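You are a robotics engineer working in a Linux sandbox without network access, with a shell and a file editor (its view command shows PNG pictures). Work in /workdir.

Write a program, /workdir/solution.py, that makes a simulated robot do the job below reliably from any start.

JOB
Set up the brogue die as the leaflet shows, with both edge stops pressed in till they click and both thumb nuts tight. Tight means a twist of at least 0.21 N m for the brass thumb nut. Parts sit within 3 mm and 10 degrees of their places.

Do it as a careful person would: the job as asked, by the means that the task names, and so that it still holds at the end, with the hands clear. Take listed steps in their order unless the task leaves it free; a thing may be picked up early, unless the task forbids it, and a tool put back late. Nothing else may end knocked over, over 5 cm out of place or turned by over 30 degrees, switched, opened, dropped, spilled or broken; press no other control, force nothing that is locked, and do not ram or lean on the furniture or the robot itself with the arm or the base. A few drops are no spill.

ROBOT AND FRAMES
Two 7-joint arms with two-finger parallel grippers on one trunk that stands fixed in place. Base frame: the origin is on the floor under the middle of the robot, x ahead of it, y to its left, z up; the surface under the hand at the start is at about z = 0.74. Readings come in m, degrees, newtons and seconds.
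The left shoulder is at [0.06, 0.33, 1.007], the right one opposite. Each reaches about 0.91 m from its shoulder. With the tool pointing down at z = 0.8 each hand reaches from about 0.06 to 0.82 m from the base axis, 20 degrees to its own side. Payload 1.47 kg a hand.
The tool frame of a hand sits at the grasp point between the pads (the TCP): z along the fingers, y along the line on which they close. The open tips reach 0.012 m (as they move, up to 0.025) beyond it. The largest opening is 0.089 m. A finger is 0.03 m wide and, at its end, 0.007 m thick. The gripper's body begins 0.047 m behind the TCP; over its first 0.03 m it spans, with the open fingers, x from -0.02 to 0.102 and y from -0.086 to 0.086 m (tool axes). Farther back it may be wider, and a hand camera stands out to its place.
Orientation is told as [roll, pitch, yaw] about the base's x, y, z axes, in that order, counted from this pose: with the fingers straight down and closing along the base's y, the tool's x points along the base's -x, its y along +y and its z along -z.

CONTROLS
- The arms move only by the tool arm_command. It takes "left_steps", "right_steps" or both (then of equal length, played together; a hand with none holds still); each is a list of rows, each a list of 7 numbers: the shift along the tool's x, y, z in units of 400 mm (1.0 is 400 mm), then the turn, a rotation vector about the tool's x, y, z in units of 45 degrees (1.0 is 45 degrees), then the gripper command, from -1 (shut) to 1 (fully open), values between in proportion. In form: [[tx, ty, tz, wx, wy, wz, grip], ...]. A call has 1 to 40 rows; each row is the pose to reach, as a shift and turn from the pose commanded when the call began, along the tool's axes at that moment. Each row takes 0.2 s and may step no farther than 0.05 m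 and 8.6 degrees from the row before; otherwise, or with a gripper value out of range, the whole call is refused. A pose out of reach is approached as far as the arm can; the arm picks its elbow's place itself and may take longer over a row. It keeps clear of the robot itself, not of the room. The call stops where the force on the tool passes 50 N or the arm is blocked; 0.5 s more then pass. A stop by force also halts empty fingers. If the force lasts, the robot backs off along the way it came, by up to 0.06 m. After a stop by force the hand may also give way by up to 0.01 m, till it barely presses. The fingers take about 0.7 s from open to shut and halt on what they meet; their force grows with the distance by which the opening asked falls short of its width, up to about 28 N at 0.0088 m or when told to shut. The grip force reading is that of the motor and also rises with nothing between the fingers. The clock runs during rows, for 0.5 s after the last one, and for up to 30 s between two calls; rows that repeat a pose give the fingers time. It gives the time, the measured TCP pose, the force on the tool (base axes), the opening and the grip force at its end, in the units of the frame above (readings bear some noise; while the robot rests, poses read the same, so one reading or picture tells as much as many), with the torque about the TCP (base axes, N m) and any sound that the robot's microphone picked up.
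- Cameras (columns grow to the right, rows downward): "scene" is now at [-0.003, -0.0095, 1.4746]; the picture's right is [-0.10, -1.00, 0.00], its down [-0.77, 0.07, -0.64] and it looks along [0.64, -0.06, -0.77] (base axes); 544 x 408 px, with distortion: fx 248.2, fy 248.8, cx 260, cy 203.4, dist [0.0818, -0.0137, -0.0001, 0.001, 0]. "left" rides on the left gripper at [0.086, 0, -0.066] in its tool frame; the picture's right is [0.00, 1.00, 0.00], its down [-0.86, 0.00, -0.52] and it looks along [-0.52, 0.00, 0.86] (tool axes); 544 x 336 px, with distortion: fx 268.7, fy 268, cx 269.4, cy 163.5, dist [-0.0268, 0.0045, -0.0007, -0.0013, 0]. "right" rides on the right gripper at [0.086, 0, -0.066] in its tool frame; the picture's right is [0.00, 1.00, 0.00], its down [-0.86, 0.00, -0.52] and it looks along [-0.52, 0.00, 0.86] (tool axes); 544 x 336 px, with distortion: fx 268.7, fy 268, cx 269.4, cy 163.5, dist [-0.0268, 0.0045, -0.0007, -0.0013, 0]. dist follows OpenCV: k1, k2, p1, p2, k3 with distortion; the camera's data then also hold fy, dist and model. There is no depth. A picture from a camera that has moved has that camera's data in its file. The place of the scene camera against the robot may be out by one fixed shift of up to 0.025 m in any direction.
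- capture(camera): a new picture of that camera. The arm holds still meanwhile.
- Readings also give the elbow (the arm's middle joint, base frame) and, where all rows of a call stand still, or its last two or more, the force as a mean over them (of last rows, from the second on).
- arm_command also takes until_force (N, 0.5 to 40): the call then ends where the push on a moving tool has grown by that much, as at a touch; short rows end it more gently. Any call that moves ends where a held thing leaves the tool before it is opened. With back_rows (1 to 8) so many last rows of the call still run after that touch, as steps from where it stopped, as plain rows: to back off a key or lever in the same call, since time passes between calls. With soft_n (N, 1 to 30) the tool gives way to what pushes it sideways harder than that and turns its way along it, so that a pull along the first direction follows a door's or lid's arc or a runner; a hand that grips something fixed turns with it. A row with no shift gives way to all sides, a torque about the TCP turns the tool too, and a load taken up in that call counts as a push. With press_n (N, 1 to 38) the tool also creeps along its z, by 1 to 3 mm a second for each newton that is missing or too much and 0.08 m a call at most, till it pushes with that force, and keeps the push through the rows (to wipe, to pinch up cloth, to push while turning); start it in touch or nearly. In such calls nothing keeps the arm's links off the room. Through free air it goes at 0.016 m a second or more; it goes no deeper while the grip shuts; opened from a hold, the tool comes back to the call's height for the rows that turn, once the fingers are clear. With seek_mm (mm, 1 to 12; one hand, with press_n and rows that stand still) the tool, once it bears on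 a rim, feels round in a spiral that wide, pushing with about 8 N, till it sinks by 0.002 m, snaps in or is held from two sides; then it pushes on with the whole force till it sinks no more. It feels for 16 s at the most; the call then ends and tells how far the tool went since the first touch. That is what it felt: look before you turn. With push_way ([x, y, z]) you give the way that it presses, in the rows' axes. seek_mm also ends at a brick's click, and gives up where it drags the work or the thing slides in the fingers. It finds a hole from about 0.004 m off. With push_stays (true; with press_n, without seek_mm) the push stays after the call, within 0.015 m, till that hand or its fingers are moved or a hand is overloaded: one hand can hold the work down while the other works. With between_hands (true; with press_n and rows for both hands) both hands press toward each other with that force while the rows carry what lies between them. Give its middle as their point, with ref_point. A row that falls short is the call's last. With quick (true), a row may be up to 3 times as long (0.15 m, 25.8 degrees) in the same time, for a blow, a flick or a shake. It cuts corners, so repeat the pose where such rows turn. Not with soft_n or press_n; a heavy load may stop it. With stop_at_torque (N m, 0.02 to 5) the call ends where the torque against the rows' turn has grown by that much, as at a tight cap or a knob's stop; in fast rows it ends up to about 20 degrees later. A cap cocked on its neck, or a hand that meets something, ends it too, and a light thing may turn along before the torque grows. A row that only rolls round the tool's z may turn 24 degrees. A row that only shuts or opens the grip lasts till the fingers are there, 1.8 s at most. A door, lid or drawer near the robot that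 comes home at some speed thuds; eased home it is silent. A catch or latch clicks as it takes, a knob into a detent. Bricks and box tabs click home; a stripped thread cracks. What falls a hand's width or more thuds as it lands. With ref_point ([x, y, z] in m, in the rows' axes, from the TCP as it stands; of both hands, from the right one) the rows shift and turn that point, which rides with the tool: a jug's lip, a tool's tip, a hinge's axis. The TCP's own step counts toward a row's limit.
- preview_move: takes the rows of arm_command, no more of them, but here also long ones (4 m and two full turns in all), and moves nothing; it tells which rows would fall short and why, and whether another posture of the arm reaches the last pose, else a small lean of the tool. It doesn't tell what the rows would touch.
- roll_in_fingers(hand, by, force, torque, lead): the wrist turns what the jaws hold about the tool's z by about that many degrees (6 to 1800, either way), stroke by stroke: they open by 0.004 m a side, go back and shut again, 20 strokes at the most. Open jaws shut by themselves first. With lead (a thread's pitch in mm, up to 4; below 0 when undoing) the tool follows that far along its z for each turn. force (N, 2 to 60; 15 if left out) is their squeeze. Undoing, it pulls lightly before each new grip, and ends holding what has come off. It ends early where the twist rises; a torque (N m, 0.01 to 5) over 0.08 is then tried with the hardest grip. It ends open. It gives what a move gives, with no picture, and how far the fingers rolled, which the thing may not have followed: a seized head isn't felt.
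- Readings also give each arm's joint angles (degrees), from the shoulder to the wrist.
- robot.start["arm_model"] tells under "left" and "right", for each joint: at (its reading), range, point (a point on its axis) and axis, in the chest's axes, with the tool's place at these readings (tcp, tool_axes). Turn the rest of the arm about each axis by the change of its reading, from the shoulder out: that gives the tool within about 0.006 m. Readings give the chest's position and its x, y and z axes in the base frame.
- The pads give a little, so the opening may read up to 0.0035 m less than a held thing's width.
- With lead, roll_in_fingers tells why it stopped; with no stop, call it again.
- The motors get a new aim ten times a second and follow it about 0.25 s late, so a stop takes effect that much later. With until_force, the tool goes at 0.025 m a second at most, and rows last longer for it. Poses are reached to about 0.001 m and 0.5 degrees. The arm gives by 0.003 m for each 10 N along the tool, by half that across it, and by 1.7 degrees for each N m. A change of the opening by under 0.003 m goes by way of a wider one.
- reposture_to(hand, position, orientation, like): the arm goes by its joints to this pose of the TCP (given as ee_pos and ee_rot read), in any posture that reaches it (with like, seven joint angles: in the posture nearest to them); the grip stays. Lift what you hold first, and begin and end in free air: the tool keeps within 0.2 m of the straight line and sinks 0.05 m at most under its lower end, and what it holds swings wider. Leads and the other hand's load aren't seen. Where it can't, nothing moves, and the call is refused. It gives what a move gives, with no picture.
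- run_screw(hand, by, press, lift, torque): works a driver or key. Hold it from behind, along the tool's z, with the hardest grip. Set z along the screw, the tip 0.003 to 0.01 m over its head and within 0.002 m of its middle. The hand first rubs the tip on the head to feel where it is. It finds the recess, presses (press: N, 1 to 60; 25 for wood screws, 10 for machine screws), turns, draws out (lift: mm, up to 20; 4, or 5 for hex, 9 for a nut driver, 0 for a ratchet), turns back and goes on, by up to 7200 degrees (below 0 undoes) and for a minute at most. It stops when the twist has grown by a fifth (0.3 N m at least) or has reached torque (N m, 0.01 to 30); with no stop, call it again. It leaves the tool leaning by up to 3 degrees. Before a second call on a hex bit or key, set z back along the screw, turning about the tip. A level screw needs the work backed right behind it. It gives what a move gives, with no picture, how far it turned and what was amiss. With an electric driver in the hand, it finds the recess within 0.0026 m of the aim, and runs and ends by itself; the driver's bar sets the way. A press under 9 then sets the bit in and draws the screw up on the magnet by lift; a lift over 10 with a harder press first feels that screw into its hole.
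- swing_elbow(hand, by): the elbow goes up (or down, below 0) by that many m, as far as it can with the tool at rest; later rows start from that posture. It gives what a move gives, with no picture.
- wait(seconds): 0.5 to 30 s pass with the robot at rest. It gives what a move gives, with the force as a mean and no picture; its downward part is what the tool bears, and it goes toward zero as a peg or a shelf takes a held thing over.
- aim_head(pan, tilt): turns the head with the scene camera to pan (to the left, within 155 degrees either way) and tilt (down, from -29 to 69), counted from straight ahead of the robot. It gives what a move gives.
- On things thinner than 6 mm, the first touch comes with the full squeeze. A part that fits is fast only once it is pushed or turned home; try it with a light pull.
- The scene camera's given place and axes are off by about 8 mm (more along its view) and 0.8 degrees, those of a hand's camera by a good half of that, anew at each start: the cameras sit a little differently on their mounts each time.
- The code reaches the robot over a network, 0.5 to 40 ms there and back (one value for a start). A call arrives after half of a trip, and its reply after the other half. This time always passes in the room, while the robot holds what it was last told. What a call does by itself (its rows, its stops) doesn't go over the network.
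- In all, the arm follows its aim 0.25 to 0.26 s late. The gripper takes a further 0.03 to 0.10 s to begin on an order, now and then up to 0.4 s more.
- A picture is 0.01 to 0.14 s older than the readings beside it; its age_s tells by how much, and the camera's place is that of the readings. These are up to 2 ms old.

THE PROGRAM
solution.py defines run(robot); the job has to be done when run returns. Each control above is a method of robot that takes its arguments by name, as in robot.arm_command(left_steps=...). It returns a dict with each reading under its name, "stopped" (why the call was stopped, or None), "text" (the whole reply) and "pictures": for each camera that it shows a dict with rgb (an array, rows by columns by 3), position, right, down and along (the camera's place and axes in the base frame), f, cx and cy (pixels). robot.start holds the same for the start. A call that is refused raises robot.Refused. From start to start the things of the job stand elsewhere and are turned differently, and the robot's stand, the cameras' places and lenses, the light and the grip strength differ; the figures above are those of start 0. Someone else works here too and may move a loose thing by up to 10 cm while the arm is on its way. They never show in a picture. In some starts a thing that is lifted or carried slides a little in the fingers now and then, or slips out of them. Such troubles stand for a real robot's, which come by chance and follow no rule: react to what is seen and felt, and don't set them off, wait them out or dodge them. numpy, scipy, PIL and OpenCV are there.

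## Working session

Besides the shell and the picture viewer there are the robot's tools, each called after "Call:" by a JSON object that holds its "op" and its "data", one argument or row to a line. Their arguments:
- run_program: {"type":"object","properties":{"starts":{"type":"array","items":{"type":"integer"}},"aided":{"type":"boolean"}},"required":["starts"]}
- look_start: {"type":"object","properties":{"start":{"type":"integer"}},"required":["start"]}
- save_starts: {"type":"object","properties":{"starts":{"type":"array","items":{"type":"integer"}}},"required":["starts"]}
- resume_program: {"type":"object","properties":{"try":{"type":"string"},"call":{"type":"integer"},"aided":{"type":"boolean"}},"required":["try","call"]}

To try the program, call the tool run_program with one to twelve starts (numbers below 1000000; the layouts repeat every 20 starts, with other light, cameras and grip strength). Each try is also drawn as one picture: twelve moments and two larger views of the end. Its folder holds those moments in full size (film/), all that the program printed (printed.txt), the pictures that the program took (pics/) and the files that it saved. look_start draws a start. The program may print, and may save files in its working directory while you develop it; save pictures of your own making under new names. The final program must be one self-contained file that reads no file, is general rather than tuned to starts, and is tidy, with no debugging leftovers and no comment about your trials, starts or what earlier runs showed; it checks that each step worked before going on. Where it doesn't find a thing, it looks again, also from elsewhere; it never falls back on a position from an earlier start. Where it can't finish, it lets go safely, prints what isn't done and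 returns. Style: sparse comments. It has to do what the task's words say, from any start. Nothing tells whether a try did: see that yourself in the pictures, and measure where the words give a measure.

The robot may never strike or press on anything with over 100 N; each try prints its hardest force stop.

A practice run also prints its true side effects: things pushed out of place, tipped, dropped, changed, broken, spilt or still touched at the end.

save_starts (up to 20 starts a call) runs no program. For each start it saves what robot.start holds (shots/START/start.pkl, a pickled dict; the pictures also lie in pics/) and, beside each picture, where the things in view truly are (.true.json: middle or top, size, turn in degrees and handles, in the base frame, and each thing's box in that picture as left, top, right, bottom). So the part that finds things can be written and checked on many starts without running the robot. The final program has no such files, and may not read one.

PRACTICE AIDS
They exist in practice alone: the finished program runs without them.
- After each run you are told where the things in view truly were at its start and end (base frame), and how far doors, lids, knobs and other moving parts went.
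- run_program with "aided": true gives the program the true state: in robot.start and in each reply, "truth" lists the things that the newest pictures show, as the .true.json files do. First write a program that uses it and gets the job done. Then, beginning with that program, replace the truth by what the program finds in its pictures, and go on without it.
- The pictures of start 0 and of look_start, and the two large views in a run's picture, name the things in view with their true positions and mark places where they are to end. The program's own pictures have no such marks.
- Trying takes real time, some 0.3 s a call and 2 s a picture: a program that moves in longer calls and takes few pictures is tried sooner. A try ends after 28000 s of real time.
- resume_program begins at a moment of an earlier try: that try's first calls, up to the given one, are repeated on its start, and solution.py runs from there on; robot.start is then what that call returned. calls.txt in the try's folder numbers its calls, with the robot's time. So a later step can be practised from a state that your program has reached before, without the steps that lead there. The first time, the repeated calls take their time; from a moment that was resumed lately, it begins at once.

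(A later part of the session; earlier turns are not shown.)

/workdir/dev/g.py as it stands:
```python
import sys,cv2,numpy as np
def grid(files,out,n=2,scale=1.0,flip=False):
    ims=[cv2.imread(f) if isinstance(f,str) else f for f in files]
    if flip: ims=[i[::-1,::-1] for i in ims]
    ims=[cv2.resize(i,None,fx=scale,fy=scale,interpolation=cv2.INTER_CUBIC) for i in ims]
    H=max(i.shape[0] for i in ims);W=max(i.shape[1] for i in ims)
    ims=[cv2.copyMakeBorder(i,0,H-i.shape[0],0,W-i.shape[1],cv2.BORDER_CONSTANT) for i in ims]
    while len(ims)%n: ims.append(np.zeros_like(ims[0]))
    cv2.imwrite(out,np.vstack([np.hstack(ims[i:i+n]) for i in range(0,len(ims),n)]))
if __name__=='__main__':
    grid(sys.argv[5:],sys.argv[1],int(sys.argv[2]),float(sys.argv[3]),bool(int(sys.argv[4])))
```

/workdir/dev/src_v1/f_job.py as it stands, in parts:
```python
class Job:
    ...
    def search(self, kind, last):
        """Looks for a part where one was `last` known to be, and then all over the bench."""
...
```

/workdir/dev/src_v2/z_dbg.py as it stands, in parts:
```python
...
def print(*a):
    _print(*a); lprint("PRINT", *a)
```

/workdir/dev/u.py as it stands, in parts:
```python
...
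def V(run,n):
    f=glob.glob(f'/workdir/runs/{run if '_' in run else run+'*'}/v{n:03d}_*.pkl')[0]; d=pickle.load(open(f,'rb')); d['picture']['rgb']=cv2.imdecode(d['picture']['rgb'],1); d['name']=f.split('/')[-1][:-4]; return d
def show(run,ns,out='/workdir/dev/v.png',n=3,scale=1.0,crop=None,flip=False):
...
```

```bash
cd /workdir; cat src/f_job.py; cat src/z_dbg.py src/z_end.py src/x_drop.py; cat dev/build.sh dev/ed.py
```

```text
class Job:
    def __init__(self, robot):
        self.arms = [Arm(robot, "left"), Arm(robot, "right")]
        self.arms[1].other, self.arms[0].other = self.arms
        self.scene = None
        self.done = []

    def nearer(self, point):
        return min(self.arms, key=lambda arm: apart(arm.shoulder, point))

    def calibrate(self, arm):
        """Finds the die, and from several views of its holes the true place of the arm's camera."""
        for x, y, z in ((0.5, -0.04, 1.0), (0.52, 0.1 * arm.sign, 1.02), (0.52, -0.16 * arm.sign, 1.02),
                        (0.42, 0, 1.02), (0.6, 0, 0.98), (0.5, 0.28 * arm.sign, 1.02)):
            views = [arm.look_from(Frame([x, y, z], tool(0, 32)), "survey")]
            die = find_pattern(views[0], DIE_PATTERN, BENCH_Z - BENCH * MM, False)
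            if die is None:
                continue
            plate = find_pattern(views[0], PLATE_PATTERN, die.origin[2] - 4 * MM, True)
            facing = arm.facing(die.origin)
            for x, y, z, turn, lean in ((-30, 0, 100, 25, 40), (-40, 10, 100, -35, 35), (-110, 0, 100, -80, 10),
                                        (-130, 30, 100, 0, 10), (-110, 30, 100, 75, 15), (-110, 40, 100, 140, 0)):
                views.append(arm.look_from(Frame(die.at(x, arm.sign * y, z), tool(facing + arm.sign * turn, lean)), "cal"))
            solved = solve_mount(views, [die, plate][:1 + bool(plate)], [(DIE_PATTERN, False), (PLATE_PATTERN, True)][:1 + bool(plate)])
            if solved:
                arm.mount, (die, *_) = solved
                arm.wood = wood_colour(views, die)
                return die
        raise Failed("the die was not found")

    def lookouts(self, near):
        """Pictures that cover the bench between them, those nearest to `near` first."""
        places = [self.scene.die.at(x, y, 0) for x in (10, -150) for y in (250, 80, -90, -260)]
        for place in sorted(places, key=lambda point: apart(point, near)):
            yield self.nearer(place).look_from(Frame(place + [-0.07, 0, 0.21], tool(0, 35)), "scan")

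    def survey(self):
        """Notes what stands in the rack and the holder, and where the loose parts lie."""
        scene, die = self.scene, self.scene.die
        views = list(self.lookouts(die.at(0, 1000)))
        scene.parts += find_plate(sorted(views, key=lambda view: apart(view.position, die.at(-120, 0)))[:2], die)
        for kind in (SMALL, LARGE, DIAMOND, STOP):
            finders = [Finder(scene, kind, [view]) for view in views]
            for hole in kind.store:
                part = Part(kind, die.within(*hole, BOARD), "stored")
                part.score = max(finder.score(part) for finder in finders)
                dbg("stored", _p(part))
                if part.score > SEEN / 2:
                    scene.parts.append(part)
        for kind in (SPRING, NUT):
            found = [part for view in views for part in Finder(scene, kind, [view]).find(die.origin, 1)]
            for part in sorted(found, key=lambda part: -part.score):
                known = scene.of(kind)
                if all(apart(part.middle, other.middle) > 20 * MM for other in known):
                    dbg("survey", _p(part))
                    if part.score > SEEN and len(known) < len(kind.seats):
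                        scene.parts.append(part)
        scene.note_clutter(views)

    def examine(self, kind, near, without):
        """The likeliest part at or close to `near`, measured in two close pictures."""
        for _ in range(2):
            arm = self.nearer(near)
            facing = arm.facing(near)
            views = []
            for side in (-1, 1):
                pose = Frame([*near[:2], max(near[2] + 0.1, CRUISE_Z + 0.04)], tool(facing, 35))
                pose = pose.moved(spin(UP * facing) @ [-55, side * 55, 0])
                pose = pose.moved(unit(pose.axes[:, 2] * [1, 1, 0]) * min(0, 0.61 - arm.stretch(pose)) / MM)
                views.append(arm.look_from(pose, "near"))
            found = (find_plate(views, self.scene.die) if kind is PLATE
                     else Finder(self.scene, kind, views, without).find(near, 0.13))
            dbg("examine", *[_p(p) for p in found[:3]])
            part = max(found, key=lambda part: part.score - 1.5 * apart(part.middle, near), default=None)
            if part is None or part.score < 0.7 * SEEN or apart(part.middle, near) < 35 * MM:
                break
            near = part.middle
        return part

    def sightings(self, kind, last):
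        """What is seen where a part was `last` known to be, and then all over the bench."""
        near, tried = last.middle if last else self.scene.die.origin, []
        if last:
            yield self.examine(kind, near, last)
        for view in self.lookouts(near):
            guesses = (find_plate([view], self.scene.die) if kind is PLATE
                       else Finder(self.scene, kind, [view], last).find(near, 1))
            dbg("search", *[_p(p) for p in guesses[:3]])
            for guess in guesses[:2]:
                if guess.score > 0.8 * SEEN and all(apart(guess.middle, point) > 25 * MM for point in tried):
                    tried.append(guess.middle)
                    yield self.examine(kind, guess.middle, last)

    def locate(self, kind, last):
        """Replaces what was known of a loose part by what is seen now."""
        best = None
        for part in filter(None, self.sightings(kind, last)):
            best = part if best is None or part.score > best.score else best
            if best.score > SEEN:
                break
        if best is None or best.score < SEEN / 2:
            raise Failed(f"a {kind.name} was not found")
        self.scene.parts = [part for part in self.scene.parts if part is not last] + [best]
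        return best

    def sees(self, view, part):
        if part.kind is PLATE:
            top = part.frame.within(0, 0, PLATE.length / MM, 90)
            points, pixels = measure_holes(view, top, PLATE_PATTERN)
            dbg("sees plate holes", np.linalg.norm(view.pixels(top.world(points)) - pixels, axis=1).round(1))
            return (np.linalg.norm(view.pixels(top.world(points)) - pixels, axis=1) < 4).sum() >= 8
        score = Finder(self.scene, part.kind, [view], part).score(part)
        dbg("sees", _p(part), "%.2f" % score)
        return score > SEEN / 2

    def view_of(self, arm, part):
        """A slanting picture of a part in the die."""
        die = self.scene.die
        x, y, z = die.local(part.middle) / MM
        pose = Frame(die.at(x - 125, y + arm.sign * 40, max(90, z + 65)), tool(die.yaw - arm.sign * 90, 30))
        return arm.look_from(pose, "check")

    @staticmethod
    def press_home(arm, stop):
        """Presses on an edge stop's top with the shut fingers."""
        pose = stop.frame * hold_on(-UP, STOP.leans[0], STOP.length / MM, 0, 0)
        arm.grip(0)
        arm.travel(pose.raised(10), 1.0)
        arm.lower(19, 25)
        arm.move(pose.raised(30), 8)

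    def is_seated(self, arm, part):
        if part.kind is STOP:
            if not arm.clicked:
                self.press_home(arm, part)
            return arm.clicked
        if part.kind is PLATE:
            seen = self.examine(PLATE, part.middle, part)
            return seen is not None and seen.tilt < 1.5 and np.linalg.norm(seen.middle - part.middle) < 3 * MM
        return self.sees(self.view_of(arm, part), part)

    def take(self, plan):
        arm, part, pose = plan.arm, plan.part, plan.spun * plan.hold
        arm.opening = plan.opening
        arm.travel(pose.raised(35), 1.0)
        part.state = "loose"
        if not part.kind.store and not self.scene.doubt(part) and not self.sees(arm.look("hover"), part):
            raise Mishap("it is no longer where it was")
        if not arm.lower(35) and arm.pose.origin[2] > pose.origin[2] + 2.5 * MM:
            raise Mishap("something is in the fingers' way")
        foot = arm.pose.local(plan.spun.origin) * [1, 0, 1]
        arm.grip(0)
        least = 0 if plan.purpose == "shift" else plan.width - 4.5 * MM
        if not max(2.5 * MM, least) < arm.width < plan.width + 2.5 * MM:
            arm.release(plan.opening)
            raise Mishap("the fingers did not shut on it")
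        arm.load = foot

    def insert(self, plan, entry):
        """Leads the held part into its hole or onto its stud; True if it went in."""
        arm, kind = plan.arm, plan.part.kind
        snag = min(kind.snag, plan.depth - 2)

        def sunk():
            return (entry.origin[2] - arm.pose.origin[2]) / MM

        arm.clicked = False
        arm.settle(entry.raised(25), 1.5, 0.4 if kind is PLATE else 1.0)
        if arm.lower(22):
            arm.settle(entry.raised(3), 0.6)
            arm.lower(3 + plan.depth + (3 if kind is PLATE else 0))
        for reach in (4, 7):
            if sunk() > snag:
                break
            if arm.seek(reach) and kind not in (SPRING, PLATE) or arm.clicked:
                return True
            if sunk() < snag:
                arm.move(Frame([*entry.origin[:2], arm.aim.origin[2] + 4 * MM], entry.axes), 8)
                arm.lower(4 + plan.depth - sunk())
        if kind is SPRING and sunk() > plan.depth + 3:
            arm.lower(plan.depth - sunk())
        return sunk() > 0.6 * snag

    def put(self, plan):
        arm, part = plan.arm, plan.part
        axes = plan.target.axes @ plan.hold.axes
        entry = Frame(plan.target.origin - axes @ arm.load, axes)
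        arm.travel(entry.raised(25))
        if plan.purpose in ("lay", "shift"):
            arm.lower(35, 4)
        elif not self.insert(plan, entry):
            raise Mishap("it did not go in")
        elif plan.purpose == "seat" and part.kind is STOP and not arm.clicked:
            arm.lower(10, 15)
        part.frame = plan.target
        arm.release(plan.width + release_gap(part.kind))

    def recover(self, plan):
        """Puts back what is still held; what fell is noted as lying under the hand."""
        arm, part = plan.arm, plan.part
        part.state = "loose"
        if arm.load is not None:
            with suppress(Mishap):
                if arm.width > 2.5 * MM:
                    arm.travel((plan.spun * plan.hold).raised(25), 1.0)
                    arm.lower(35, 4)
            x, y, _ = self.scene.die.local(arm.pose.world(arm.load)) / MM
            part.frame = self.scene.die.within(x, y, BOARD)
            arm.release(plan.opening)

    def carry(self, plan, seat):
        """Carries out the plan, and makes sure that a part that was to be seated is."""
        part = plan.part
        try:
            self.take(plan)
            self.put(plan)
        except Mishap:
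            self.scene.misses.append(Part(part.kind, part.frame))
            raise
        if plan.purpose == "seat":
            part.frame = self.scene.home(part.kind, seat)
            if not self.is_seated(plan.arm, part):
                raise Mishap("it is not home")
            part.state = "seated"

    def install(self, kind):
        """Fills all seats of the kind, keeping to one part till that is seated."""
        scene, part = self.scene, None
        for _ in range(len(kind.seats) + SPARE_TRIES):
            seats = scene.free_seats(kind)
            if not seats:
                return
            if part is None or part.state == "seated":
                part = next(iter(sorted(scene.of(kind, "loose"), key=lambda part: part.middle[1])
                                 + scene.of(kind, "stored")), None)
            if part is None or part.state == "loose":
                part = self.locate(kind, part)
            if part.state == "seated":
                continue
            seat = min(seats, key=lambda seat: apart(scene.die.at(*seat), part.middle) > 5 * MM)
            dbg("PART", _p(part), seat)
            plan = Planner(scene, self.arms, part).plan(seat)
            if plan is None:
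                raise Failed(f"a {kind.name} lies where it cannot be gripped")
            try:
                self.carry(plan, seat)
            except Mishap as mishap:
                print(f"{kind.name}: {mishap}; looking again")
                self.recover(plan)
        if scene.free_seats(kind):
            raise Failed(f"a {kind.name} could not be put in its place")

    def tighten(self, nut):
        """Runs the nut down with the hand upright over it; True if it took the full twist at the plate."""
        die, arm = self.scene.die, self.nearer(nut.middle)
        rise = 4 + tip_reach(NUT.thickness)
        pose = Frame(nut.frame.origin, tool(arm.facing(nut.middle))).raised(rise)
        lowest = die.at(0, 0, PLATE_TOP + rise - 1)[2]
        arm.opening = NUT.thickness + 10 * MM
        arm.travel(pose.raised(20), 0.7)
        tight = False
        for _ in range(6 if arm.lower(20) else 0):
            tight = arm.wring()
            if tight or arm.width < NUT.thickness / 2:
                break
            arm.roll(900)
            arm.move(Frame([*pose.origin[:2], max(arm.aim.origin[2], lowest)], pose.axes))
        arm.release(NUT.thickness + 10 * MM)
        x, y, _ = die.local(nut.middle) / MM
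        nut.frame = die.within(x, y, PLATE_TOP)
        finder = Finder(self.scene, NUT, [self.view_of(arm, nut)], nut)
        down, up = (finder.score(Part(NUT, die.within(x, y, z))) for z in (PLATE_TOP, THREAD_START))
        dbg("nut down %.2f up %.2f" % (down, up), tight)
        return tight and down > max(up, SEEN / 2)

    def tighten_nuts(self):
        """Both in turn, and the first once more as the second may have eased it."""
        for _ in range(3):
            self.install(NUT)
            first, second = self.scene.of(NUT, "seated")
            for nut in (first, second, first):
                if not self.tighten(nut):
                    nut.state = "loose"
                    break
            else:
                return
        raise Failed("a thumb nut did not come tight")

    def work(self):
        for arm in self.arms:
            arm.unfold()
            arm.park()
        right, left = (self.calibrate(arm) for arm in reversed(self.arms))
        self.scene = Scene(left.moved((right.origin - left.origin) / MM / 2, UP * wrap(right.yaw - left.yaw) / 2))
        self.survey()
        for kind in LEAFLET_ORDER:
            self.install(kind)
            self.done.append(kind)
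        self.tighten_nuts()


def run(robot):
    robot = Counted(robot)
    job = _job[0] = Job(robot)
    try:
        job.work()
        print("The die is set up: punches in, edge stops clicked, plate on its springs, thumb nuts tight.")
    except (Failed, Mishap, robot.Refused) as trouble:
        left = [kind.name for kind in LEAFLET_ORDER if kind not in job.done] + ["tightening the thumb nuts"]
        print(f"Stopped: {trouble}. Not done: {', '.join(left)}.")
    for arm in job.arms:
        arm.opening = OPEN
        with suppress(Mishap):
            arm.park()
import pickle, time
_n = [0]
_calls = [0]
_truth = [None]
_job = [None]
_log = open("log.txt", "w", buffering=1)
def lprint(*a): _log.write(" ".join(map(str, a)) + "\n")
def dbg(*a):
    lprint("  #", *a)
def _f(v, k=1): return ",".join("%.1f" % (x * k) for x in v)
def _p(part):
    D = _job[0].scene.die
    return "%s[%s tilt%.0f dir%.0f s%.2f %s]" % (part.kind.name.split()[0], _f(D.local(part.middle), 1e3), part.tilt, bearing(part.frame.axes[:, 2]), part.score, part.state)
def _hl(pose):
    return "h%.0f l%.0f" % (wrap(heading_of(pose.axes)), np.degrees(np.arctan2(pose.axes[2, 0], -pose.axes[2, 2])))
def trace(arm, n, options):
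    r, s = arm.reading, arm.side
    extra = [l.replace("the force on the tool changed by as much as was asked; the commanded pose now lies on the row's line, as far along as the tool got", "touch").replace("; the commanded pose is now the measured one", " =").replace(" hand)", ")") for l in r["text"].split("\n") if not l.startswith(("left_", "right_", "time_s", "chest", "head", "left joints allow", "right joints allow"))]
    lprint("   ", _calls[0], s[0], n, "t%.0f" % r["time_s"], "p", _f(arm.pose.origin, 1e3), _hl(arm.pose), "e", _f(arm.pose.origin - arm.aim.origin, 1e3), "a%.1f" % np.linalg.norm(angle(arm.pose.axes, arm.aim.axes)),
          "F", _f(r[s + "_wrist_force"]), "T%.2f" % r[s + "_ft_torque"][2], "w%.1f/%.1f" % (arm.width * 1e3, arm.opening * 1e3), "q" + ",".join("%.0f" % q for q in np.array(r[s + "_joint angles"])[[2, 4, 5, 6]]), " ".join("%s=%s" % (k[:5], v) for k, v in (options or {}).items() if k != "push_way"), extra or "")
def keep(arm, name, picture):
    _n[0] += 1
    lprint("    pic %03d" % _n[0], name)
    j = _job[0]
    die = j.scene and j.scene.die
    d = dict(truth=_truth[0], side=arm.side, mount=arm.mount, pose=(arm.pose.origin, arm.pose.axes), width=arm.width, camera=arm.camera, wood=arm.wood,
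             die=die and (die.origin, die.axes), parts=[(p.kind.name, p.frame.origin, p.frame.axes, p.state) for p in (j.scene.parts if j.scene else [])])
    d["picture"] = dict(picture, rgb=cv2.imencode(".png", picture["rgb"])[1])
    pickle.dump(d, open("v%03d_%s.pkl" % (_n[0], name), "wb"))
class Counted:
    def __init__(s, r): s._r = r; s.start = r.start; s.Refused = r.Refused
    def __getattr__(s, k):
        f = getattr(s._r, k)
        def g(**kw):
            r = f(**kw); _calls[0] += 1
            if k == "capture": _truth[0] = r.get("truth")
            return r
        return g

_print = print
def print(*a):
    _print(*a); lprint("PRINT", *a)


_run = run
def run(robot):
    import traceback
    try:
        _run(robot)
    except Exception as e:
        lprint(traceback.format_exc()); _print("CRASH", repr(e)[:200])


_put = Job.put
_state = {}
def _careless_put(self, plan):
    kind, arm = plan.part.kind, plan.arm
    rng = _state.setdefault("rng", np.random.default_rng(int(self.scene.die.origin[0] * 1e7)))
    turn = _state.setdefault(kind.name, int(rng.integers(len(kind.seats) * (2 if kind in (LARGE, PLATE) else 1))))
    if plan.purpose != "seat" or len(self.scene.of(kind, "seated")) != turn:
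        return _put(self, plan)
    _state[kind.name] = -1
    t = rng.uniform(0.15, 0.85)
    point = plan.spun.origin * (1 - t) + plan.target.origin * t + np.r_[rng.normal(size=2) * 0.015, 0]
    top = -self.scene.obstacles(plan.part).widened(25).gaps(point * [1, 1, 0] + UP * self.scene.die.origin[2])
    axes = plan.target.axes @ plan.hold.axes
    if kind is not PLATE:
        axes = spin(UP * rng.uniform(-30, 30)) @ axes @ spin([0, rng.choice([-25, 20]), 0])
    foot = np.r_[point[:2], self.scene.die.origin[2] + (top + 12) * MM]
    arm.travel(Frame(foot - axes @ arm.load, axes))
    dbg("LET GO", kind.name, np.round(self.scene.die.local(foot) / MM))
    load, arm.load = arm.load, None
    arm.grip(plan.width + 25 * MM)
    arm.move(arm.aim.raised(30))
    arm.grip(0)
    arm.load = load
    raise Mishap("let go for practice")
Job.put = _careless_put
cd /workdir/src; cat "$@" > ../solution.py
def sub(f,a,b,n=1):
    s=open('/workdir/src/'+f).read(); assert s.count(a)>=1,(f,a); assert n==0 or s.count(a)==1,('multi',f,a); open('/workdir/src/'+f,'w').write(s.replace(a,b))
def cut(f,a,b,new):
    """replace from the start of a up to the start of b"""
    s=open('/workdir/src/'+f).read(); i=s.index(a); j=s.index(b,i+1) if b else len(s); open('/workdir/src/'+f,'w').write(s[:i]+new+s[j:])
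```

```bash
cd /workdir/dev; for f in sum.py u.py lk.py t6.py t10.py t13.py t9.py mc.py; do echo "## $f"; cat $f; done; ls /workdir /workdir/runs 2>/dev/null | head -80
```

```text
## sum.py
import sys,glob,re
import numpy as np
for r in sorted(glob.glob(f'/workdir/runs/{sys.argv[1]}_start*'),key=lambda s:int(s.split('start')[1])):
    L=open(r+'/log.txt').read().split('\n')
    seeks=[];cur=''
    sees={}
    for l in L:
        if '# PART' in l: cur=l.split()[2].split('[')[0]
        if 'seek_=' in l: seeks.append(cur[:3])
        m=re.search(r'# sees (\w+)\[.*\] ([-\d.]+)',l)
        if m: sees[m[1][:3]]=min(sees.get(m[1][:3],9),float(m[2]))
    t=[re.search(r' t(\d+) ',l) for l in L]; t=[x[1] for x in t if x]
    print(r.split('/')[-1],'t',t[-1],'unfold',sum(' -1 t' in l for l in L),'short',sum('out of reach' in l for l in L),'noplan',sum(l.endswith('False') and '# plan' in l for l in L),'seek',','.join(seeks),'sees',' '.join('%s%.2f'%kv for kv in sees.items()),'nut',*[l.split('down ')[1].replace(' up ','/').replace(' True','') for l in L if '# nut down' in l],'roll',*re.findall(r'rolled: (\d+)\.0\', \'strokes: \d+\', \'stopped','\n'.join(L)))
    for i,l in enumerate(L):
        if l.startswith('PRINT') and 'is set up' not in l or 'Traceback' in l: print('    ',i+1,l[:150])
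## u.py
import pickle,numpy as np,cv2,sys
sys.path.insert(0,'/workdir/dev')
from g import grid
from base import rot
def load(f):
    r=pickle.load(open(f,'rb')); c=list(r['pictures'])[0]; p=r['pictures'][c]
    return r,c,p
def bgr(f): return np.ascontiguousarray(load(f)[2]['rgb'][...,::-1])
from scipy.spatial.transform import Rotation as Rot
from scipy.optimize import least_squares
class Cam:
    def __init__(s,p,corr=np.zeros(6)):
        s.p=p; s.rgb=p['rgb']
        R=np.array([p['right'],p['down'],p['along']],float).T
        u,_,v=np.linalg.svd(R); s.R0=u@v; s.t0=np.array(p['position'],float)
        s.K=np.array([[p['f'],0,p['cx']],[0,p['fy'],p['cy']],[0,0,1.]]); s.d=np.array(p['dist'],float)
        s.set(corr)
    def set(s,c):
        s.R=s.R0@Rot.from_rotvec(c[3:6]).as_matrix(); s.t=s.t0+s.R0@c[:3]; return s
    def proj(s,P):
        P=np.asarray(P,float); q=(P-s.t)@s.R; x=q[...,0]/q[...,2]; y=q[...,1]/q[...,2]
        k1,k2,p1,p2,k3=s.d; r=x*x+y*y; f=1+r*(k1+r*(k2+r*k3))
        return np.stack([s.K[0,0]*(x*f+2*p1*x*y+p2*(r+2*x*x))+s.K[0,2], s.K[1,1]*(y*f+p1*(r+2*y*y)+2*p2*x*y)+s.K[1,2]],-1)
    def ray(s,uv):
        n=cv2.undistortPoints(np.asarray(uv,float).reshape(-1,1,2),s.K,s.d).reshape(-1,2)
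        return np.c_[n,np.ones(len(n))]@s.R.T
    def hit(s,uv,z):
        d=s.ray(uv); return s.t+d*((z-s.t[2])/d[:,2:3])
    def ortho(s,x0,x1,y0,y1,z,res=0.0005):
        X,Y=np.meshgrid(np.arange(x1,x0,-res),np.arange(y1,y0,-res),indexing='ij')
        uv=s.proj(np.stack([X,Y,np.full_like(X,z)],-1)).astype(np.float32)
        return cv2.remap(s.rgb,uv[...,0],uv[...,1],cv2.INTER_CUBIC),X,Y
import glob
def V(run,n):
    f=glob.glob(f'/workdir/runs/{run if '_' in run else run+'*'}/v{n:03d}_*.pkl')[0]; d=pickle.load(open(f,'rb')); d['picture']['rgb']=cv2.imdecode(d['picture']['rgb'],1); d['name']=f.split('/')[-1][:-4]; return d
def show(run,ns,out='/workdir/dev/v.png',n=3,scale=1.0,crop=None,flip=False):
    ims=[]
    for k in ns:
        d=V(run,k); im=d['picture']['rgb'][...,::-1]
        if crop: im=im[crop[1]:crop[3],crop[0]:crop[2]]
        if flip: im=im[::-1,::-1]
        im=cv2.resize(im,None,fx=scale,fy=scale,interpolation=cv2.INTER_CUBIC); cv2.putText(im,d['name'],(3,14),0,.5,(0,255,255)); ims.append(im)
    grid(ims,out,n)

def shows(items,out='/workdir/dev/v.png',n=3,scale=1.0,crop=None):
    ims=[]
    for run,k in items:
        d=V(run,k); im=d['picture']['rgb'][...,::-1]
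        if crop: im=im[crop[1]:crop[3],crop[0]:crop[2]]
        im=cv2.resize(im,None,fx=scale,fy=scale,interpolation=cv2.INTER_CUBIC); cv2.putText(im,run+' '+d['name'],(3,14),0,.5,(0,255,255)); ims.append(im)
    grid(ims,out,n)
## lk.py
from t6 import *
def lk(items,kind,n=4,scale=1):
    ims=[]
    for R,k in items:
        v=one(G,R,k); sc=scene(v); m=G.likeness(v,kind.colour); c=sc.clear_pixels(v,kind,(sc.of(kind,'loose') or [None])[0])
        ims+=[v.rgb[...,::-1].copy(),np.dstack([m*255*c,m*255*c,m*255*c+(1-c)*(60+m*120)]).astype(np.uint8)]
    grid([cv2.resize(i,None,fx=scale,fy=scale) for i in ims],'/workdir/dev/v.png',n)
## t6.py
from s import *
G=lib('a_head.py','b_view.py','c_sight.py')
K={k.name:k for k in G.LEAFLET_ORDER}
_cl={}
def scene(v):
    sc=G.Scene(v.die); sc.parts=[G.Part(K[n],G.Frame(o,a),s) for n,o,a,s in v.d['parts']]
    R=v.d['run']
    if R not in _cl and sc.parts:
        d=[d for d in pics(R) if d['parts']][0]; s0=G.Scene(v.die); s0.parts=[G.Part(K[n],G.Frame(o,a),s) for n,o,a,s in d['parts']]; s0.note_clutter(views(G,R,'scan')[:8]); _cl[R]=s0.clutter
    sc.clutter=_cl.get(R,sc.clutter); return sc
def P(sc,p): return '[%s t%.0f d%.0f s%.2f]'%((sc.die.local(p.middle)*1e3).round(1).tolist(),p.tilt,G.bearing(p.frame.axes[:,2]),p.score)
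if __name__=='__main__':
  for ns in ((24,25),(27,28),(30,31),(33,34)):
    vs=[one(G,'014_start10',n) for n in ns]; sc=scene(vs[0]); last=sc.of(G.SMALL,'loose')[0]
    F=G.Finder(sc,G.SMALL,vs,last)
    print(ns,*[P(sc,p) for p in F.find(last.middle,0.13)[:3]],'rack %.2f'%F.score(G.Part(G.SMALL,sc.die.within(-95,318,-22))),'empty %.2f'%F.score(G.Part(G.SMALL,sc.die.within(-95,230,-22))))
## t10.py
from t9 import *
for R in runs(sys.argv[1]):
    L=open(f'/workdir/runs/{R}/log.txt').read(); out=[]
    for n,k,c,s in re.findall(r'pic (\d+) check\n  # sees (\w+)\[([-\d.,]+).*\] ([-\d.]+)',L):
        if k not in sys.argv[2:]: continue
        v=one(G,R,int(n)); sc=scene(v); kind=KK[k]; c=sc.die.world(np.array(eval(c))*1e-3)
        p=min(sc.of(kind),key=lambda p:np.linalg.norm(p.middle-c)); F=G.Finder(sc,kind,[v],p)
        empty=[F.score(G.Part(kind,sc.home(kind,s))) for s in sc.free_seats(kind) if G.apart(sc.die.at(*s),c)>.005 and v.sees(sc.die.at(*s,30),10)]
        out.append('%s %.2f(%s)'%(k[:3],F.score(p),'%.2f'%max(empty) if empty else ''))
    print(R,*out)
## t13.py
from t9 import *
for pat in sys.argv[1:]:
  seen={}
  for R,a,b,k,c in pairs(pat):
    if k not in('small','diamond'): continue
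    seen[R,k]=seen.get((R,k),0)+1
    if seen[R,k]>3: continue
    vs=[one(G,R,a),one(G,R,b)]; sc=scene(vs[0]); kind=KK[k]; c=sc.die.world(c*1e-3)
    last=min(sc.of(kind,'loose'),key=lambda p:np.linalg.norm(p.middle-c),default=None)
    T=[t for t in (vs[1].d['truth'] or [])+(vs[0].d['truth'] or []) if k in t['name']]
    ps=G.Finder(sc,kind,vs,last).find(c,0.13)
    tr=[p for p in ps if T and min(np.linalg.norm(p.middle-t['centre']) for t in T)<.004]
    fa=[p for p in ps if not T or min(np.linalg.norm(p.middle-t['centre']) for t in T)>.02]
    print(R[9:],a,k[:3],'T',*[P(sc,p) for p in tr[:1]],'F',*[P(sc,p) for p in fa[:1]],flush=True)
## t9.py
from t6 import *
import time
# all examine pairs with truth, per kind
def pairs(pat):
    for R in runs(pat):
        L=open(f'/workdir/runs/{R}/log.txt').read()
        for a,b,k,c in re.findall(r'pic (\d+) near\n(?:    \d.*\n)*    pic (\d+) near\n  # examine (\w+)\[([-\d.,]+)',L):
            yield R,int(a),int(b),k,np.array(eval(c))
KK={'small':G.SMALL,'large':G.LARGE,'diamond':G.DIAMOND,'edge':G.STOP,'spring':G.SPRING,'thumb':G.NUT}
def test(pat,kinds):
    for R,a,b,k,c in pairs(pat):
        if k not in kinds: continue
        vs=[one(G,R,a),one(G,R,b)]; sc=scene(vs[0]); kind=KK[k]; c=sc.die.world(c*1e-3)
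        last=min(sc.of(kind,'loose'),key=lambda p:np.linalg.norm(p.middle-c),default=None)
        T=[t for t in (vs[1].d['truth'] or [])+(vs[0].d['truth'] or []) if k in t['name']]
        if not T: continue
        t=min(T,key=lambda t:np.linalg.norm(np.array(t['centre'])-c)); t0=time.time()
        ps=G.Finder(sc,kind,vs,last).find(c,0.05)
        p=ps[0]
        print(R[4:],a,k,'true tilt',t.get('tilt'),'e',((p.middle-t['centre'])*1e3).round(1).tolist(),P(sc,p),'%.1fs'%(time.time()-t0))
if __name__=='__main__': test(sys.argv[1],sys.argv[2:])
## mc.py
from s import *
import time
G=lib('a_head.py','b_view.py','c_sight.py','d_arm.py','e_plan.py'); G._hl=lambda p:''
K={k.name:k for k in G.LEAFLET_ORDER}
KK={'small':G.SMALL,'large':G.LARGE,'diamond':G.DIAMOND,'edge':G.STOP,'spring':G.SPRING,'thumb':G.NUT}
class Rb: pass
def arms():
    r=Rb(); r.start=pickle.load(open('/workdir/shots/0/start.pkl','rb'))
    A=[G.Arm(r,s) for s in ('left','right')]
    for a in A: a.can_follow=lambda w:True
    return A
def stage(run,kind,k):
    """scene with everything before the k-th part of the kind seated"""
    d=next(pics(run,'check')); sc=G.Scene(G.Frame(*d['die'])); sc.parts=[G.Part(K[n],G.Frame(o,a),s) for n,o,a,s in d['parts']]
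    sc.parts=[p for p in sc.parts if not p.kind.store]
    for q in (G.SMALL,G.LARGE,G.DIAMOND,G.STOP): sc.parts+=[G.Part(q,sc.die.within(*h,G.BOARD),'stored') for h in q.store]
    for q in G.LEAFLET_ORDER:
        for i,(p,s) in enumerate(zip(sc.of(q),q.seats)):
            if q is kind and i==k: return sc,p,s
            p.frame=sc.home(q,s); p.state='seated'
            if q is G.NUT: pass
def drop(sc,p,rng,region):
    kind=p.kind; g=sc.ground(p); o=sc.obstacles(p)
    while True:
        x,y=rng.uniform(*region[:2]),rng.uniform(*region[2:]); z=-g.gaps(sc.die.at(x,y,0))
        ax=G.spin(G.UP*rng.uniform(0,360))[:,0]; h=kind.thickness/2
        if kind is G.NUT: ax=G.UP*rng.choice([1,-1]); h=kind.length/2
        q=G.Part.along(kind,sc.die.at(x,y,z)+G.UP*h,ax,1)
        R=q.rings(); R=np.concatenate([np.linspace(a,b,8) for a,b in zip(R,R[1:])]).reshape(-1,3)
        if o.gaps(R).min()>-.5 and np.ptp(g.gaps(R*[1,1,0]))<.5: p.frame=q.frame; p.state='loose'; return x,y,G.bearing(ax),ax[2]
REG={'small':(-150,110,-150,330),'large':(-150,110,-150,330),'diamond':(-150,110,-150,330),'edge':(-100,140,-340,130),'spring':(-270,140,-380,200),'thumb':(-270,140,-380,200)}
if __name__=='__main__':
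    A=arms(); N=int(sys.argv[1])
    for name in sys.argv[2:]:
        kind=KK[name]; rng=np.random.default_rng(1); res={}; bad=[]; t0=time.time()
        for i in range(N):
            run=rng.choice(runs('016')); sc,p,seat=stage(run,kind,rng.integers(len(kind.seats))); w=drop(sc,p,rng,REG[name])
            r=''
            for _ in range(5):
                plan=G.Planner(sc,A,p).plan(seat); r+='X' if not plan else {'seat':'S','store':'R','shift':'>','lay':'u' if abs(plan.target.axes[2,2])>.5 else '_'}[plan.purpose]
                if r[-1] in 'XSR': break
                if r[-1]=='>':
                    ax=plan.target.axes@plan.spun.axes.T@p.frame.axes[:,2]; p.frame=G.Part.along(kind,plan.target.origin+G.UP*(p.middle-plan.spun.origin)[2],ax,1).frame
                else: p.frame=G.Part.along(kind,plan.target.world(G.UP*kind.length/2),plan.target.axes[:,2],1).frame
            plan=r[-1] in 'SR'
            res[r]=res.get(r,0)+1
            if not plan: bad.append('%s:%d,%d,%d'%(run[9:],*w[:3])+('v' if w[3]<-.5 else ''))
        print(name,res,'%.1fs'%((time.time()-t0)/N),*bad,flush=True)
/workdir:
dev
pics
runs
shots
solution.py
src
start0

/workdir/runs:
002_start1
003_start0
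004_start0
005_start0
006_start0
007_start0
008_start0
009_start0
010_start10
010_start18
010_start4
010_start8
011_start1
011_start11
011_start12
011_start13
011_start14
011_start15
011_start2
011_start3
011_start5
011_start6
011_start7
011_start9
012_start16
012_start17
012_start19
012_start20
012_start23
014_start10
015_start10
016_start21
016_start24
016_start28
016_start29
016_start36
016_start38
017_start49
018_start41
018_start43
019_start42
019_start45
019_start47
019_start50
019_start56
019_start59
```

```bash
cd /workdir/dev; python sum.py 019 | cut -c1-220; cat s.py; ls /workdir/runs/019_start47 | head -20
```

```text
019_start42 t 2235 unfold 25 short 0 noplan 0 seek sma,sma,lar,lar,edg,edg,spr sees sma0.59 lar0.68 dia0.83 spr0.69 thu0.06 nut 0.64/0.50 False 0.64/0.45 False 0.66/0.46 False roll 324 686 2 2 409 2 2 2 2 2 2 2 2 2
     219 PRINT small punch: let go for practice; looking again
     300 PRINT large punch: let go for practice; looking again
     450 PRINT diamond punch: let go for practice; looking again
     526 PRINT edge stop: let go for practice; looking again
     623 PRINT spring: let go for practice; looking again
     741 PRINT thumb nut: let go for practice; looking again
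     760 PRINT thumb nut: it is no longer where it was; looking again
     955 PRINT Stopped: a thumb nut did not come tight. Not done: tightening the thumb nuts.
019_start45 t 1241 unfold 19 short 0 noplan 0 seek sma,sma,sma,sma,sma,sma,sma,sma,sma,sma,sma sees sma-0.24 nut roll
     244 PRINT small punch: let go for practice; looking again
     300 PRINT small punch: something is in the fingers' way; looking again
     314 PRINT small punch: the fingers did not shut on it; looking again
     362 PRINT small punch: it slipped out of the fingers; looking again
     381 PRINT small punch: it slipped out of the fingers; looking again
     410 PRINT small punch: it did not go in; looking again
     430 PRINT small punch: the fingers did not shut on it; looking again
     459 PRINT small punch: it did not go in; looking again
     477 PRINT small punch: it slipped out of the fingers; looking again
     511 PRINT small punch: it is not home; looking again
     535 PRINT small punch: it slipped out of the fingers; looking again
     550 PRINT small punch: it slipped out of the fingers; looking again
     569 PRINT small punch: it slipped out of the fingers; looking again
     616 PRINT small punch: it is not home; looking again
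     646 PRINT small punch: it is not home; looking again
     647 PRINT Stopped: a small punch could not be put in its place. Not done: small punch, large punch, diamond punch, edge stop, spring, stripper plate, thum
019_start47 t 1293 unfold 28 short 0 noplan 0 seek sma,lar,lar,spr sees sma0.67 lar0.68 dia0.86 spr0.84 nut roll
     235 PRINT small punch: let go for practice; looking again
     351 PRINT large punch: let go for practice; looking again
     432 PRINT diamond punch: let go for practice; looking again
     532 PRINT edge stop: let go for practice; looking again
     598 PRINT spring: let go for practice; looking again
     713 PRINT stripper plate: let go for practice; looking again
     769 PRINT Stopped: a stripper plate was not found. Not done: stripper plate, thumb nut, tightening the thumb nuts.
019_start50 t 1774 unfold 29 short 1 noplan 0 seek sma,lar sees sma0.54 lar0.76 dia0.80 spr0.84 thu0.64 nut 0.66/0.44 0.66/0.39 0.64/0.47 roll 301 344
     192 PRINT small punch: let go for practice; looking again
     217 PRINT small punch: the fingers did not shut on it; looking again
     355 PRINT large punch: let go for practice; looking again
     448 PRINT diamond punch: let go for practice; looking again
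     467 PRINT diamond punch: the fingers did not shut on it; looking again
     504 PRINT diamond punch: it slipped out of the fingers; looking again
     537 PRINT edge stop: let go for practice; looking again
     619 PRINT spring: let go for practice; looking again
     761 PRINT thumb nut: let go for practice; looking again
019_start56 t 748 unfold 15 short 1 noplan 0 seek sma,sma,sma sees sma0.40 lar0.72 nut roll
     131 PRINT small punch: let go for practice; looking again
     266 PRINT large punch: let go for practice; looking again
     320 PRINT large punch: it slipped out of the fingers; looking again
     411 PRINT large punch: it slipped out of the fingers; looking again
     427 PRINT large punch: it slipped out of the fingers; looking again
     463 PRINT Stopped: a large punch was not found. Not done: large punch, diamond punch, edge stop, spring, stripper plate, thumb nut, tightening the thumb n
019_start59 t 721 unfold 12 short 0 noplan 0 seek  sees sma0.59 lar0.69 dia0.85 nut roll
     223 PRINT small punch: let go for practice; looking again
     276 PRINT large punch: let go for practice; looking again
     409 PRINT diamond punch: let go for practice; looking again
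     425 PRINT diamond punch: the fingers did not shut on it; looking again
     433 PRINT Stopped: a diamond punch lies where it cannot be gripped. Not done: diamond punch, edge stop, spring, stripper plate, thumb nut, tightening the 
import sys,glob,re,pickle,numpy as np,cv2
sys.path.insert(0,'/workdir/dev')
from u import V,shows,grid
def lib(*files):
    import types
    m=types.ModuleType('lib'); sys.modules['lib']=m
    m.__dict__.update({'dbg':lambda *a:None,'keep':lambda *a:None,'trace':lambda *a:None,'_p':lambda *a:''})
    exec(compile(''.join(open('/workdir/src/'+f).read() for f in files),'lib','exec'),m.__dict__); return m
def pics(run,name='*'):
    for f in sorted(glob.glob(f'/workdir/runs/{run}/v*_{name}.pkl')):
        d=pickle.load(open(f,'rb')); d['picture']['rgb']=cv2.imdecode(d['picture']['rgb'],1); d['name']=f.split('/')[-1][:-4]; d['run']=f.split('/')[-2]; yield d
def runs(p): return sorted([f.split('/')[-1] for f in glob.glob(f'/workdir/runs/{p}_start*')],key=lambda s:int(s.split('start')[1]))
_wood={}
def view(G,d):
    v=G.View(d['picture'],G.Frame(*d['pose']),d['camera'],d['mount'],d['width'],d['wood']); v.d=d
    v.die=d['die'] and G.Frame(*d['die'])
    if v.wood is None and v.die:
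        k=d['run'],d['side']
        if k not in _wood:
            _wood[k]=G.wood_colour([G.View(e['picture'],G.Frame(*e['pose']),e['camera'],d['mount'],e['width'],None) for e in pics(d['run'],'cal') if e['side']==d['side']],v.die)
        v.wood=_wood[k]
    return v
def views(G,run,name='*'):
    return [view(G,d) for d in pics(run,name)]
def one(G,run,n):
    d=V(run,n); d['run']=run; return view(G,d)
def crop(G,v,part,size=60,k=4,sunk=0,extra=None):
    x,y=v.pixels(part.middle); out=[]
    m=G.likeness(v,part.kind.colour if part.kind is not G.PLATE else 'red')
    for im in (v.rgb[...,::-1].copy(),cv2.cvtColor((m*255*(1 if extra is None else .4+.6*extra)).astype(np.uint8),cv2.COLOR_GRAY2BGR)):
        c=cv2.resize(cv2.getRectSubPix(im,(size,size),(float(x),float(y))),None,fx=k,fy=k,interpolation=cv2.INTER_CUBIC)
        P=G.outline(part.kind,part.middle[None],part.frame.axes[:,2][None],v.position,sunk)[0][0]
        for p in (v.pixels(P)-[x,y])*k+size*k/2-.5: cv2.circle(c,tuple(int(round(t)) for t in p),1,(0,255,0),-1)
        out.append(c)
    return out
calls.txt
film
film.png
log.txt
pics
printed.txt
solution.py
v001_survey.pkl
v002_cal.pkl
v003_cal.pkl
v004_cal.pkl
v005_cal.pkl
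v006_cal.pkl
v007_cal.pkl
v008_survey.pkl
v009_cal.pkl
v010_cal.pkl
v011_cal.pkl
v012_cal.pkl
v013_cal.pkl
```

```bash
cd /workdir/dev; sed -n 706,770p /workdir/runs/019_start47/log.txt | grep -E "pic|#|PRINT" | cut -c1-160; python -c "
from u import *
import re
L=open('/workdir/runs/019_start47/log.txt').read().split('\n')[712:]
ns=[int(m[1]) for l in L for m in [re.search(r'pic (\d+)',l)] if m]
print(ns)
show('019_start47',ns[:2]+ns[2:6],n=3)
for t in V('019_start47',ns[0])['truth']:
    if 'plate' in t['name']: print(t)
"
```

```text
  # LET GO stripper plate [-22. -14.  46.]
PRINT stripper plate: let go for practice; looking again
    pic 077 near
    pic 078 near
  # examine
    pic 079 scan
  # search
    pic 080 scan
  # search
    pic 081 scan
  # search
    pic 082 scan
  # search
    pic 083 scan
  # search
    pic 084 scan
  # search
    pic 085 scan
  # search
    pic 086 scan
  # search
PRINT Stopped: a stripper plate was not found. Not done: stripper plate, thumb nut, tightening the thumb nuts.
[77, 78, 79, 80, 81, 82, 83, 84, 85, 86]
{'name': 'blue stripper plate', 'centre': [0.613, -0.043, 0.802], 'size': [0.262, 0.056, 0.008], 'yaw': -90.0, 'tilt': 59, 'foot_top_z': [0.776, 0.828]}
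```

View /workdir/dev/v.png

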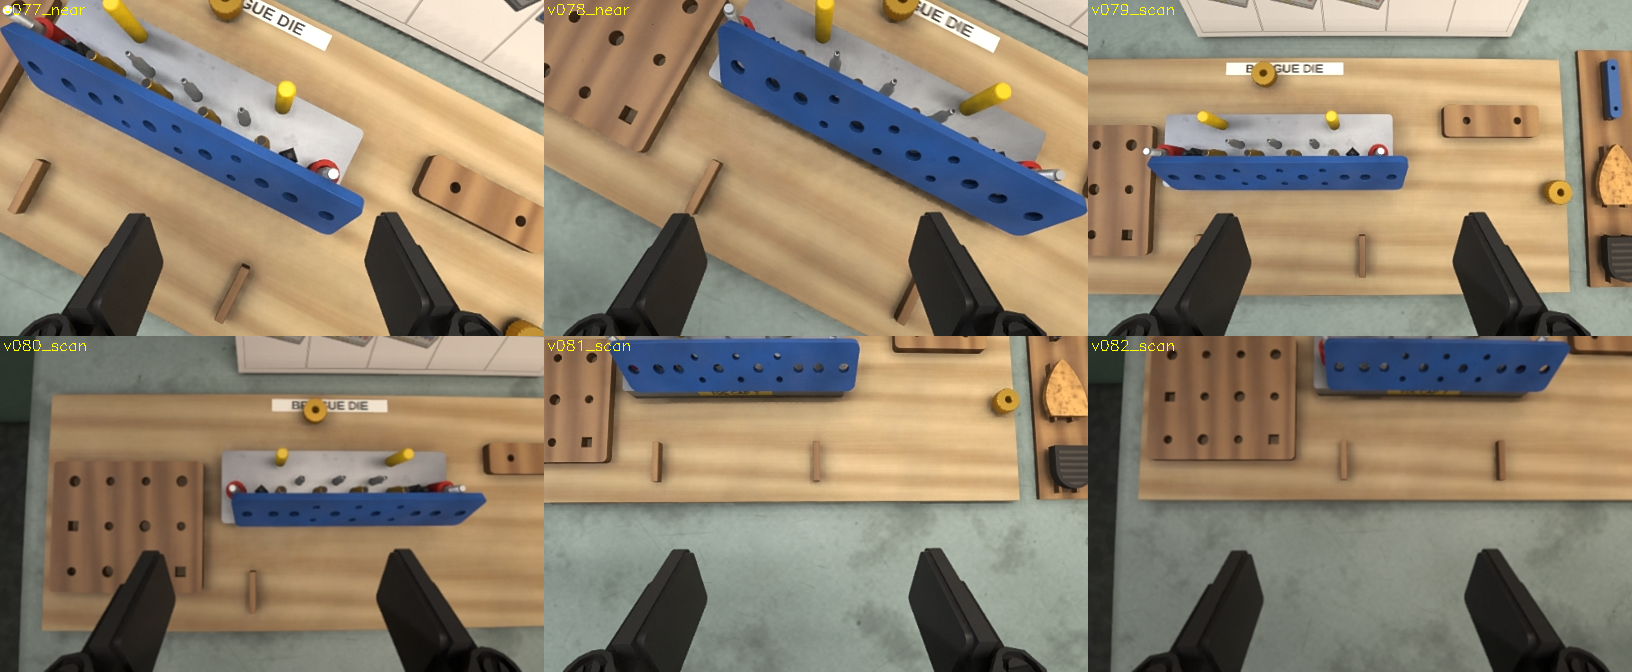

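```bash
cd /workdir/runs; grep -n "stop_=" 019_start42/log.txt | cut -c1-200 | sed -E 's/ p [-0-9.,]+ / /; s/q[-0-9,]+//' | head -8; echo; grep -h "stop_=" 016*/log.txt 017*/log.txt 018*/log.txt 019_start50/log.txt | grep -oE " T[-0-9.]+ .*" | awk '{print $1, ($0 ~ /torque grew/)}' | sort | uniq -c | tr '\n' ';'; echo; sed -n 838,856p 019_start42/log.txt | sed -E 's/ p [-0-9.,]+ / /; s/q[-0-9,]+//'| cut -c1-230
```

```text
831:    683 r 36 t1439 h4 l0 e -0.4,-0.7,-0.1 a0.1 F -2.0,-0.2,0.5 T0.04 w29.6/0.0  stop_=0.33 
836:    688 r 36 t1511 h4 l-0 e -0.3,-0.7,-0.1 a0.4 F -2.9,-1.4,2.8 T0.04 w28.9/0.0  stop_=0.33 
841:    693 r 36 t1582 h4 l-0 e 0.6,-0.7,0.1 a0.2 F 0.5,-1.8,0.0 T0.04 w29.9/0.0  stop_=0.33 
846:    698 r 36 t1623 h4 l-0 e 0.1,-0.4,-0.4 a0.6 F 0.3,-1.6,-0.4 T0.18 w28.7/0.0  stop_=0.33 
851:    703 r 36 t1702 h4 l-0 e 0.3,-0.3,0.3 a0.4 F 0.6,-2.2,0.7 T-0.05 w29.7/0.0  stop_=0.33 
856:    708 r 36 t1726 h4 l-0 e -0.4,-0.5,0.1 a0.5 F -0.9,-0.3,0.1 T-0.05 w29.8/0.0  stop_=0.33 
876:    726 l 36 t1776 h-37 l0 e 0.0,1.3,1.8 a0.4 F 2.5,1.0,0.7 T0.03 w29.7/0.0  stop_=0.33 
881:    731 l 36 t1846 h-37 l0 e 0.3,1.3,0.6 a0.1 F 1.9,2.0,1.4 T0.07 w30.3/0.0  stop_=0.33 

      1 T-0.01 1;      2 T-0.02 1;      1 T-0.03 1;      2 T-0.04 1;      1 T-0.06 1;      2 T-0.08 1;      1 T-0.09 1;      1 T0.01 0;      3 T0.01 1;      2 T0.02 0;      2 T0.04 0;      3 T0.04 1;      1 T0.05 0;      1 T0.06 1;      1 T0.08 1;
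    690 r 2 t1572 h20 l-0 e 0.6,-0.3,-0.6 a0.1 F 0.1,-0.6,-0.2 T-0.02 w44.4/44.4   
    691 r 3 t1573 h18 l0 e 0.4,0.6,-0.1 a0.2 F 0.3,-0.4,0.2 T0.02 w44.4/44.4   
    692 r 2 t1575 h18 l0 e 0.4,-0.6,0.1 a0.3 F 1.3,-1.7,0.4 T-0.01 w29.9/0.0   
    693 r 36 t1582 h4 l-0 e 0.6,-0.7,0.1 a0.2 F 0.5,-1.8,0.0 T0.04 w29.9/0.0  stop_=0.33 
    694 r 0 t1610 h-145 l-0 e 0.0,0.0,0.0 a0.0 F 0.1,-0.1,-0.3 T0.01 w45.3/45.3   ['fingers rolled: 324.0', 'strokes: 4', 'stopped: the twist at the wrist rose to the torque asked for']
    695 r 11 t1612 h8 l0 e 0.1,-0.9,-0.5 a0.3 F 0.6,-0.7,-0.3 T0.01 w45.3/45.3   
    696 r 4 t1614 h18 l0 e 0.3,0.1,-0.4 a0.2 F -0.2,0.3,0.0 T0.01 w45.3/45.3   
    697 r 2 t1615 h18 l0 e 0.4,-0.4,-0.3 a0.3 F 0.4,-1.0,-0.5 T-0.02 w29.9/0.0   
    698 r 36 t1623 h4 l-0 e 0.1,-0.4,-0.4 a0.6 F 0.3,-1.6,-0.4 T0.18 w28.7/0.0  stop_=0.33 
    699 r 0 t1688 h-92 l-0 e 0.0,0.0,0.0 a0.0 F 0.4,-1.0,-0.4 T0.01 w44.6/44.6   ['fingers rolled: 686.0', 'strokes: 8', 'stopped: the twist at the wrist rose to the torque asked for']
    700 r 7 t1690 h12 l0 e 0.1,0.7,-0.3 a0.3 F -0.1,0.5,0.2 T-0.03 w44.6/44.6   
    701 r 3 t1691 h18 l-0 e -1.0,0.7,0.1 a0.2 F -0.3,-0.5,0.0 T-0.02 w44.6/44.6   
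    702 r 2 t1692 h18 l-0 e -0.5,-0.7,0.4 a0.2 F -0.6,-2.5,0.4 T0.01 w29.9/0.0   
    703 r 36 t1702 h4 l-0 e 0.3,-0.3,0.3 a0.4 F 0.6,-2.2,0.7 T-0.05 w29.7/0.0  stop_=0.33 
    704 r 0 t1714 h-3 l-0 e 0.0,0.0,0.0 a0.0 F -0.1,0.2,0.2 T0.01 w44.5/44.5   ['fingers rolled: 2.0', 'strokes: 2', 'stopped: the twist at the wrist rose to the torque asked for']
    705 r 2 t1715 h19 l0 e -0.1,-0.1,0.3 a0.4 F 0.9,-0.2,0.0 T-0.02 w44.5/44.5   
    706 r 3 t1716 h18 l0 e 0.3,-0.7,0.1 a0.4 F 0.3,0.3,0.2 T0.00 w44.5/44.5   
    707 r 2 t1717 h18 l0 e 0.2,-0.4,0.1 a0.5 F -0.6,-0.7,0.2 T-0.11 w29.9/0.0   
    708 r 36 t1726 h4 l-0 e -0.4,-0.5,0.1 a0.5 F -0.9,-0.3,0.1 T-0.05 w29.8/0.0  stop_=0.33 
```

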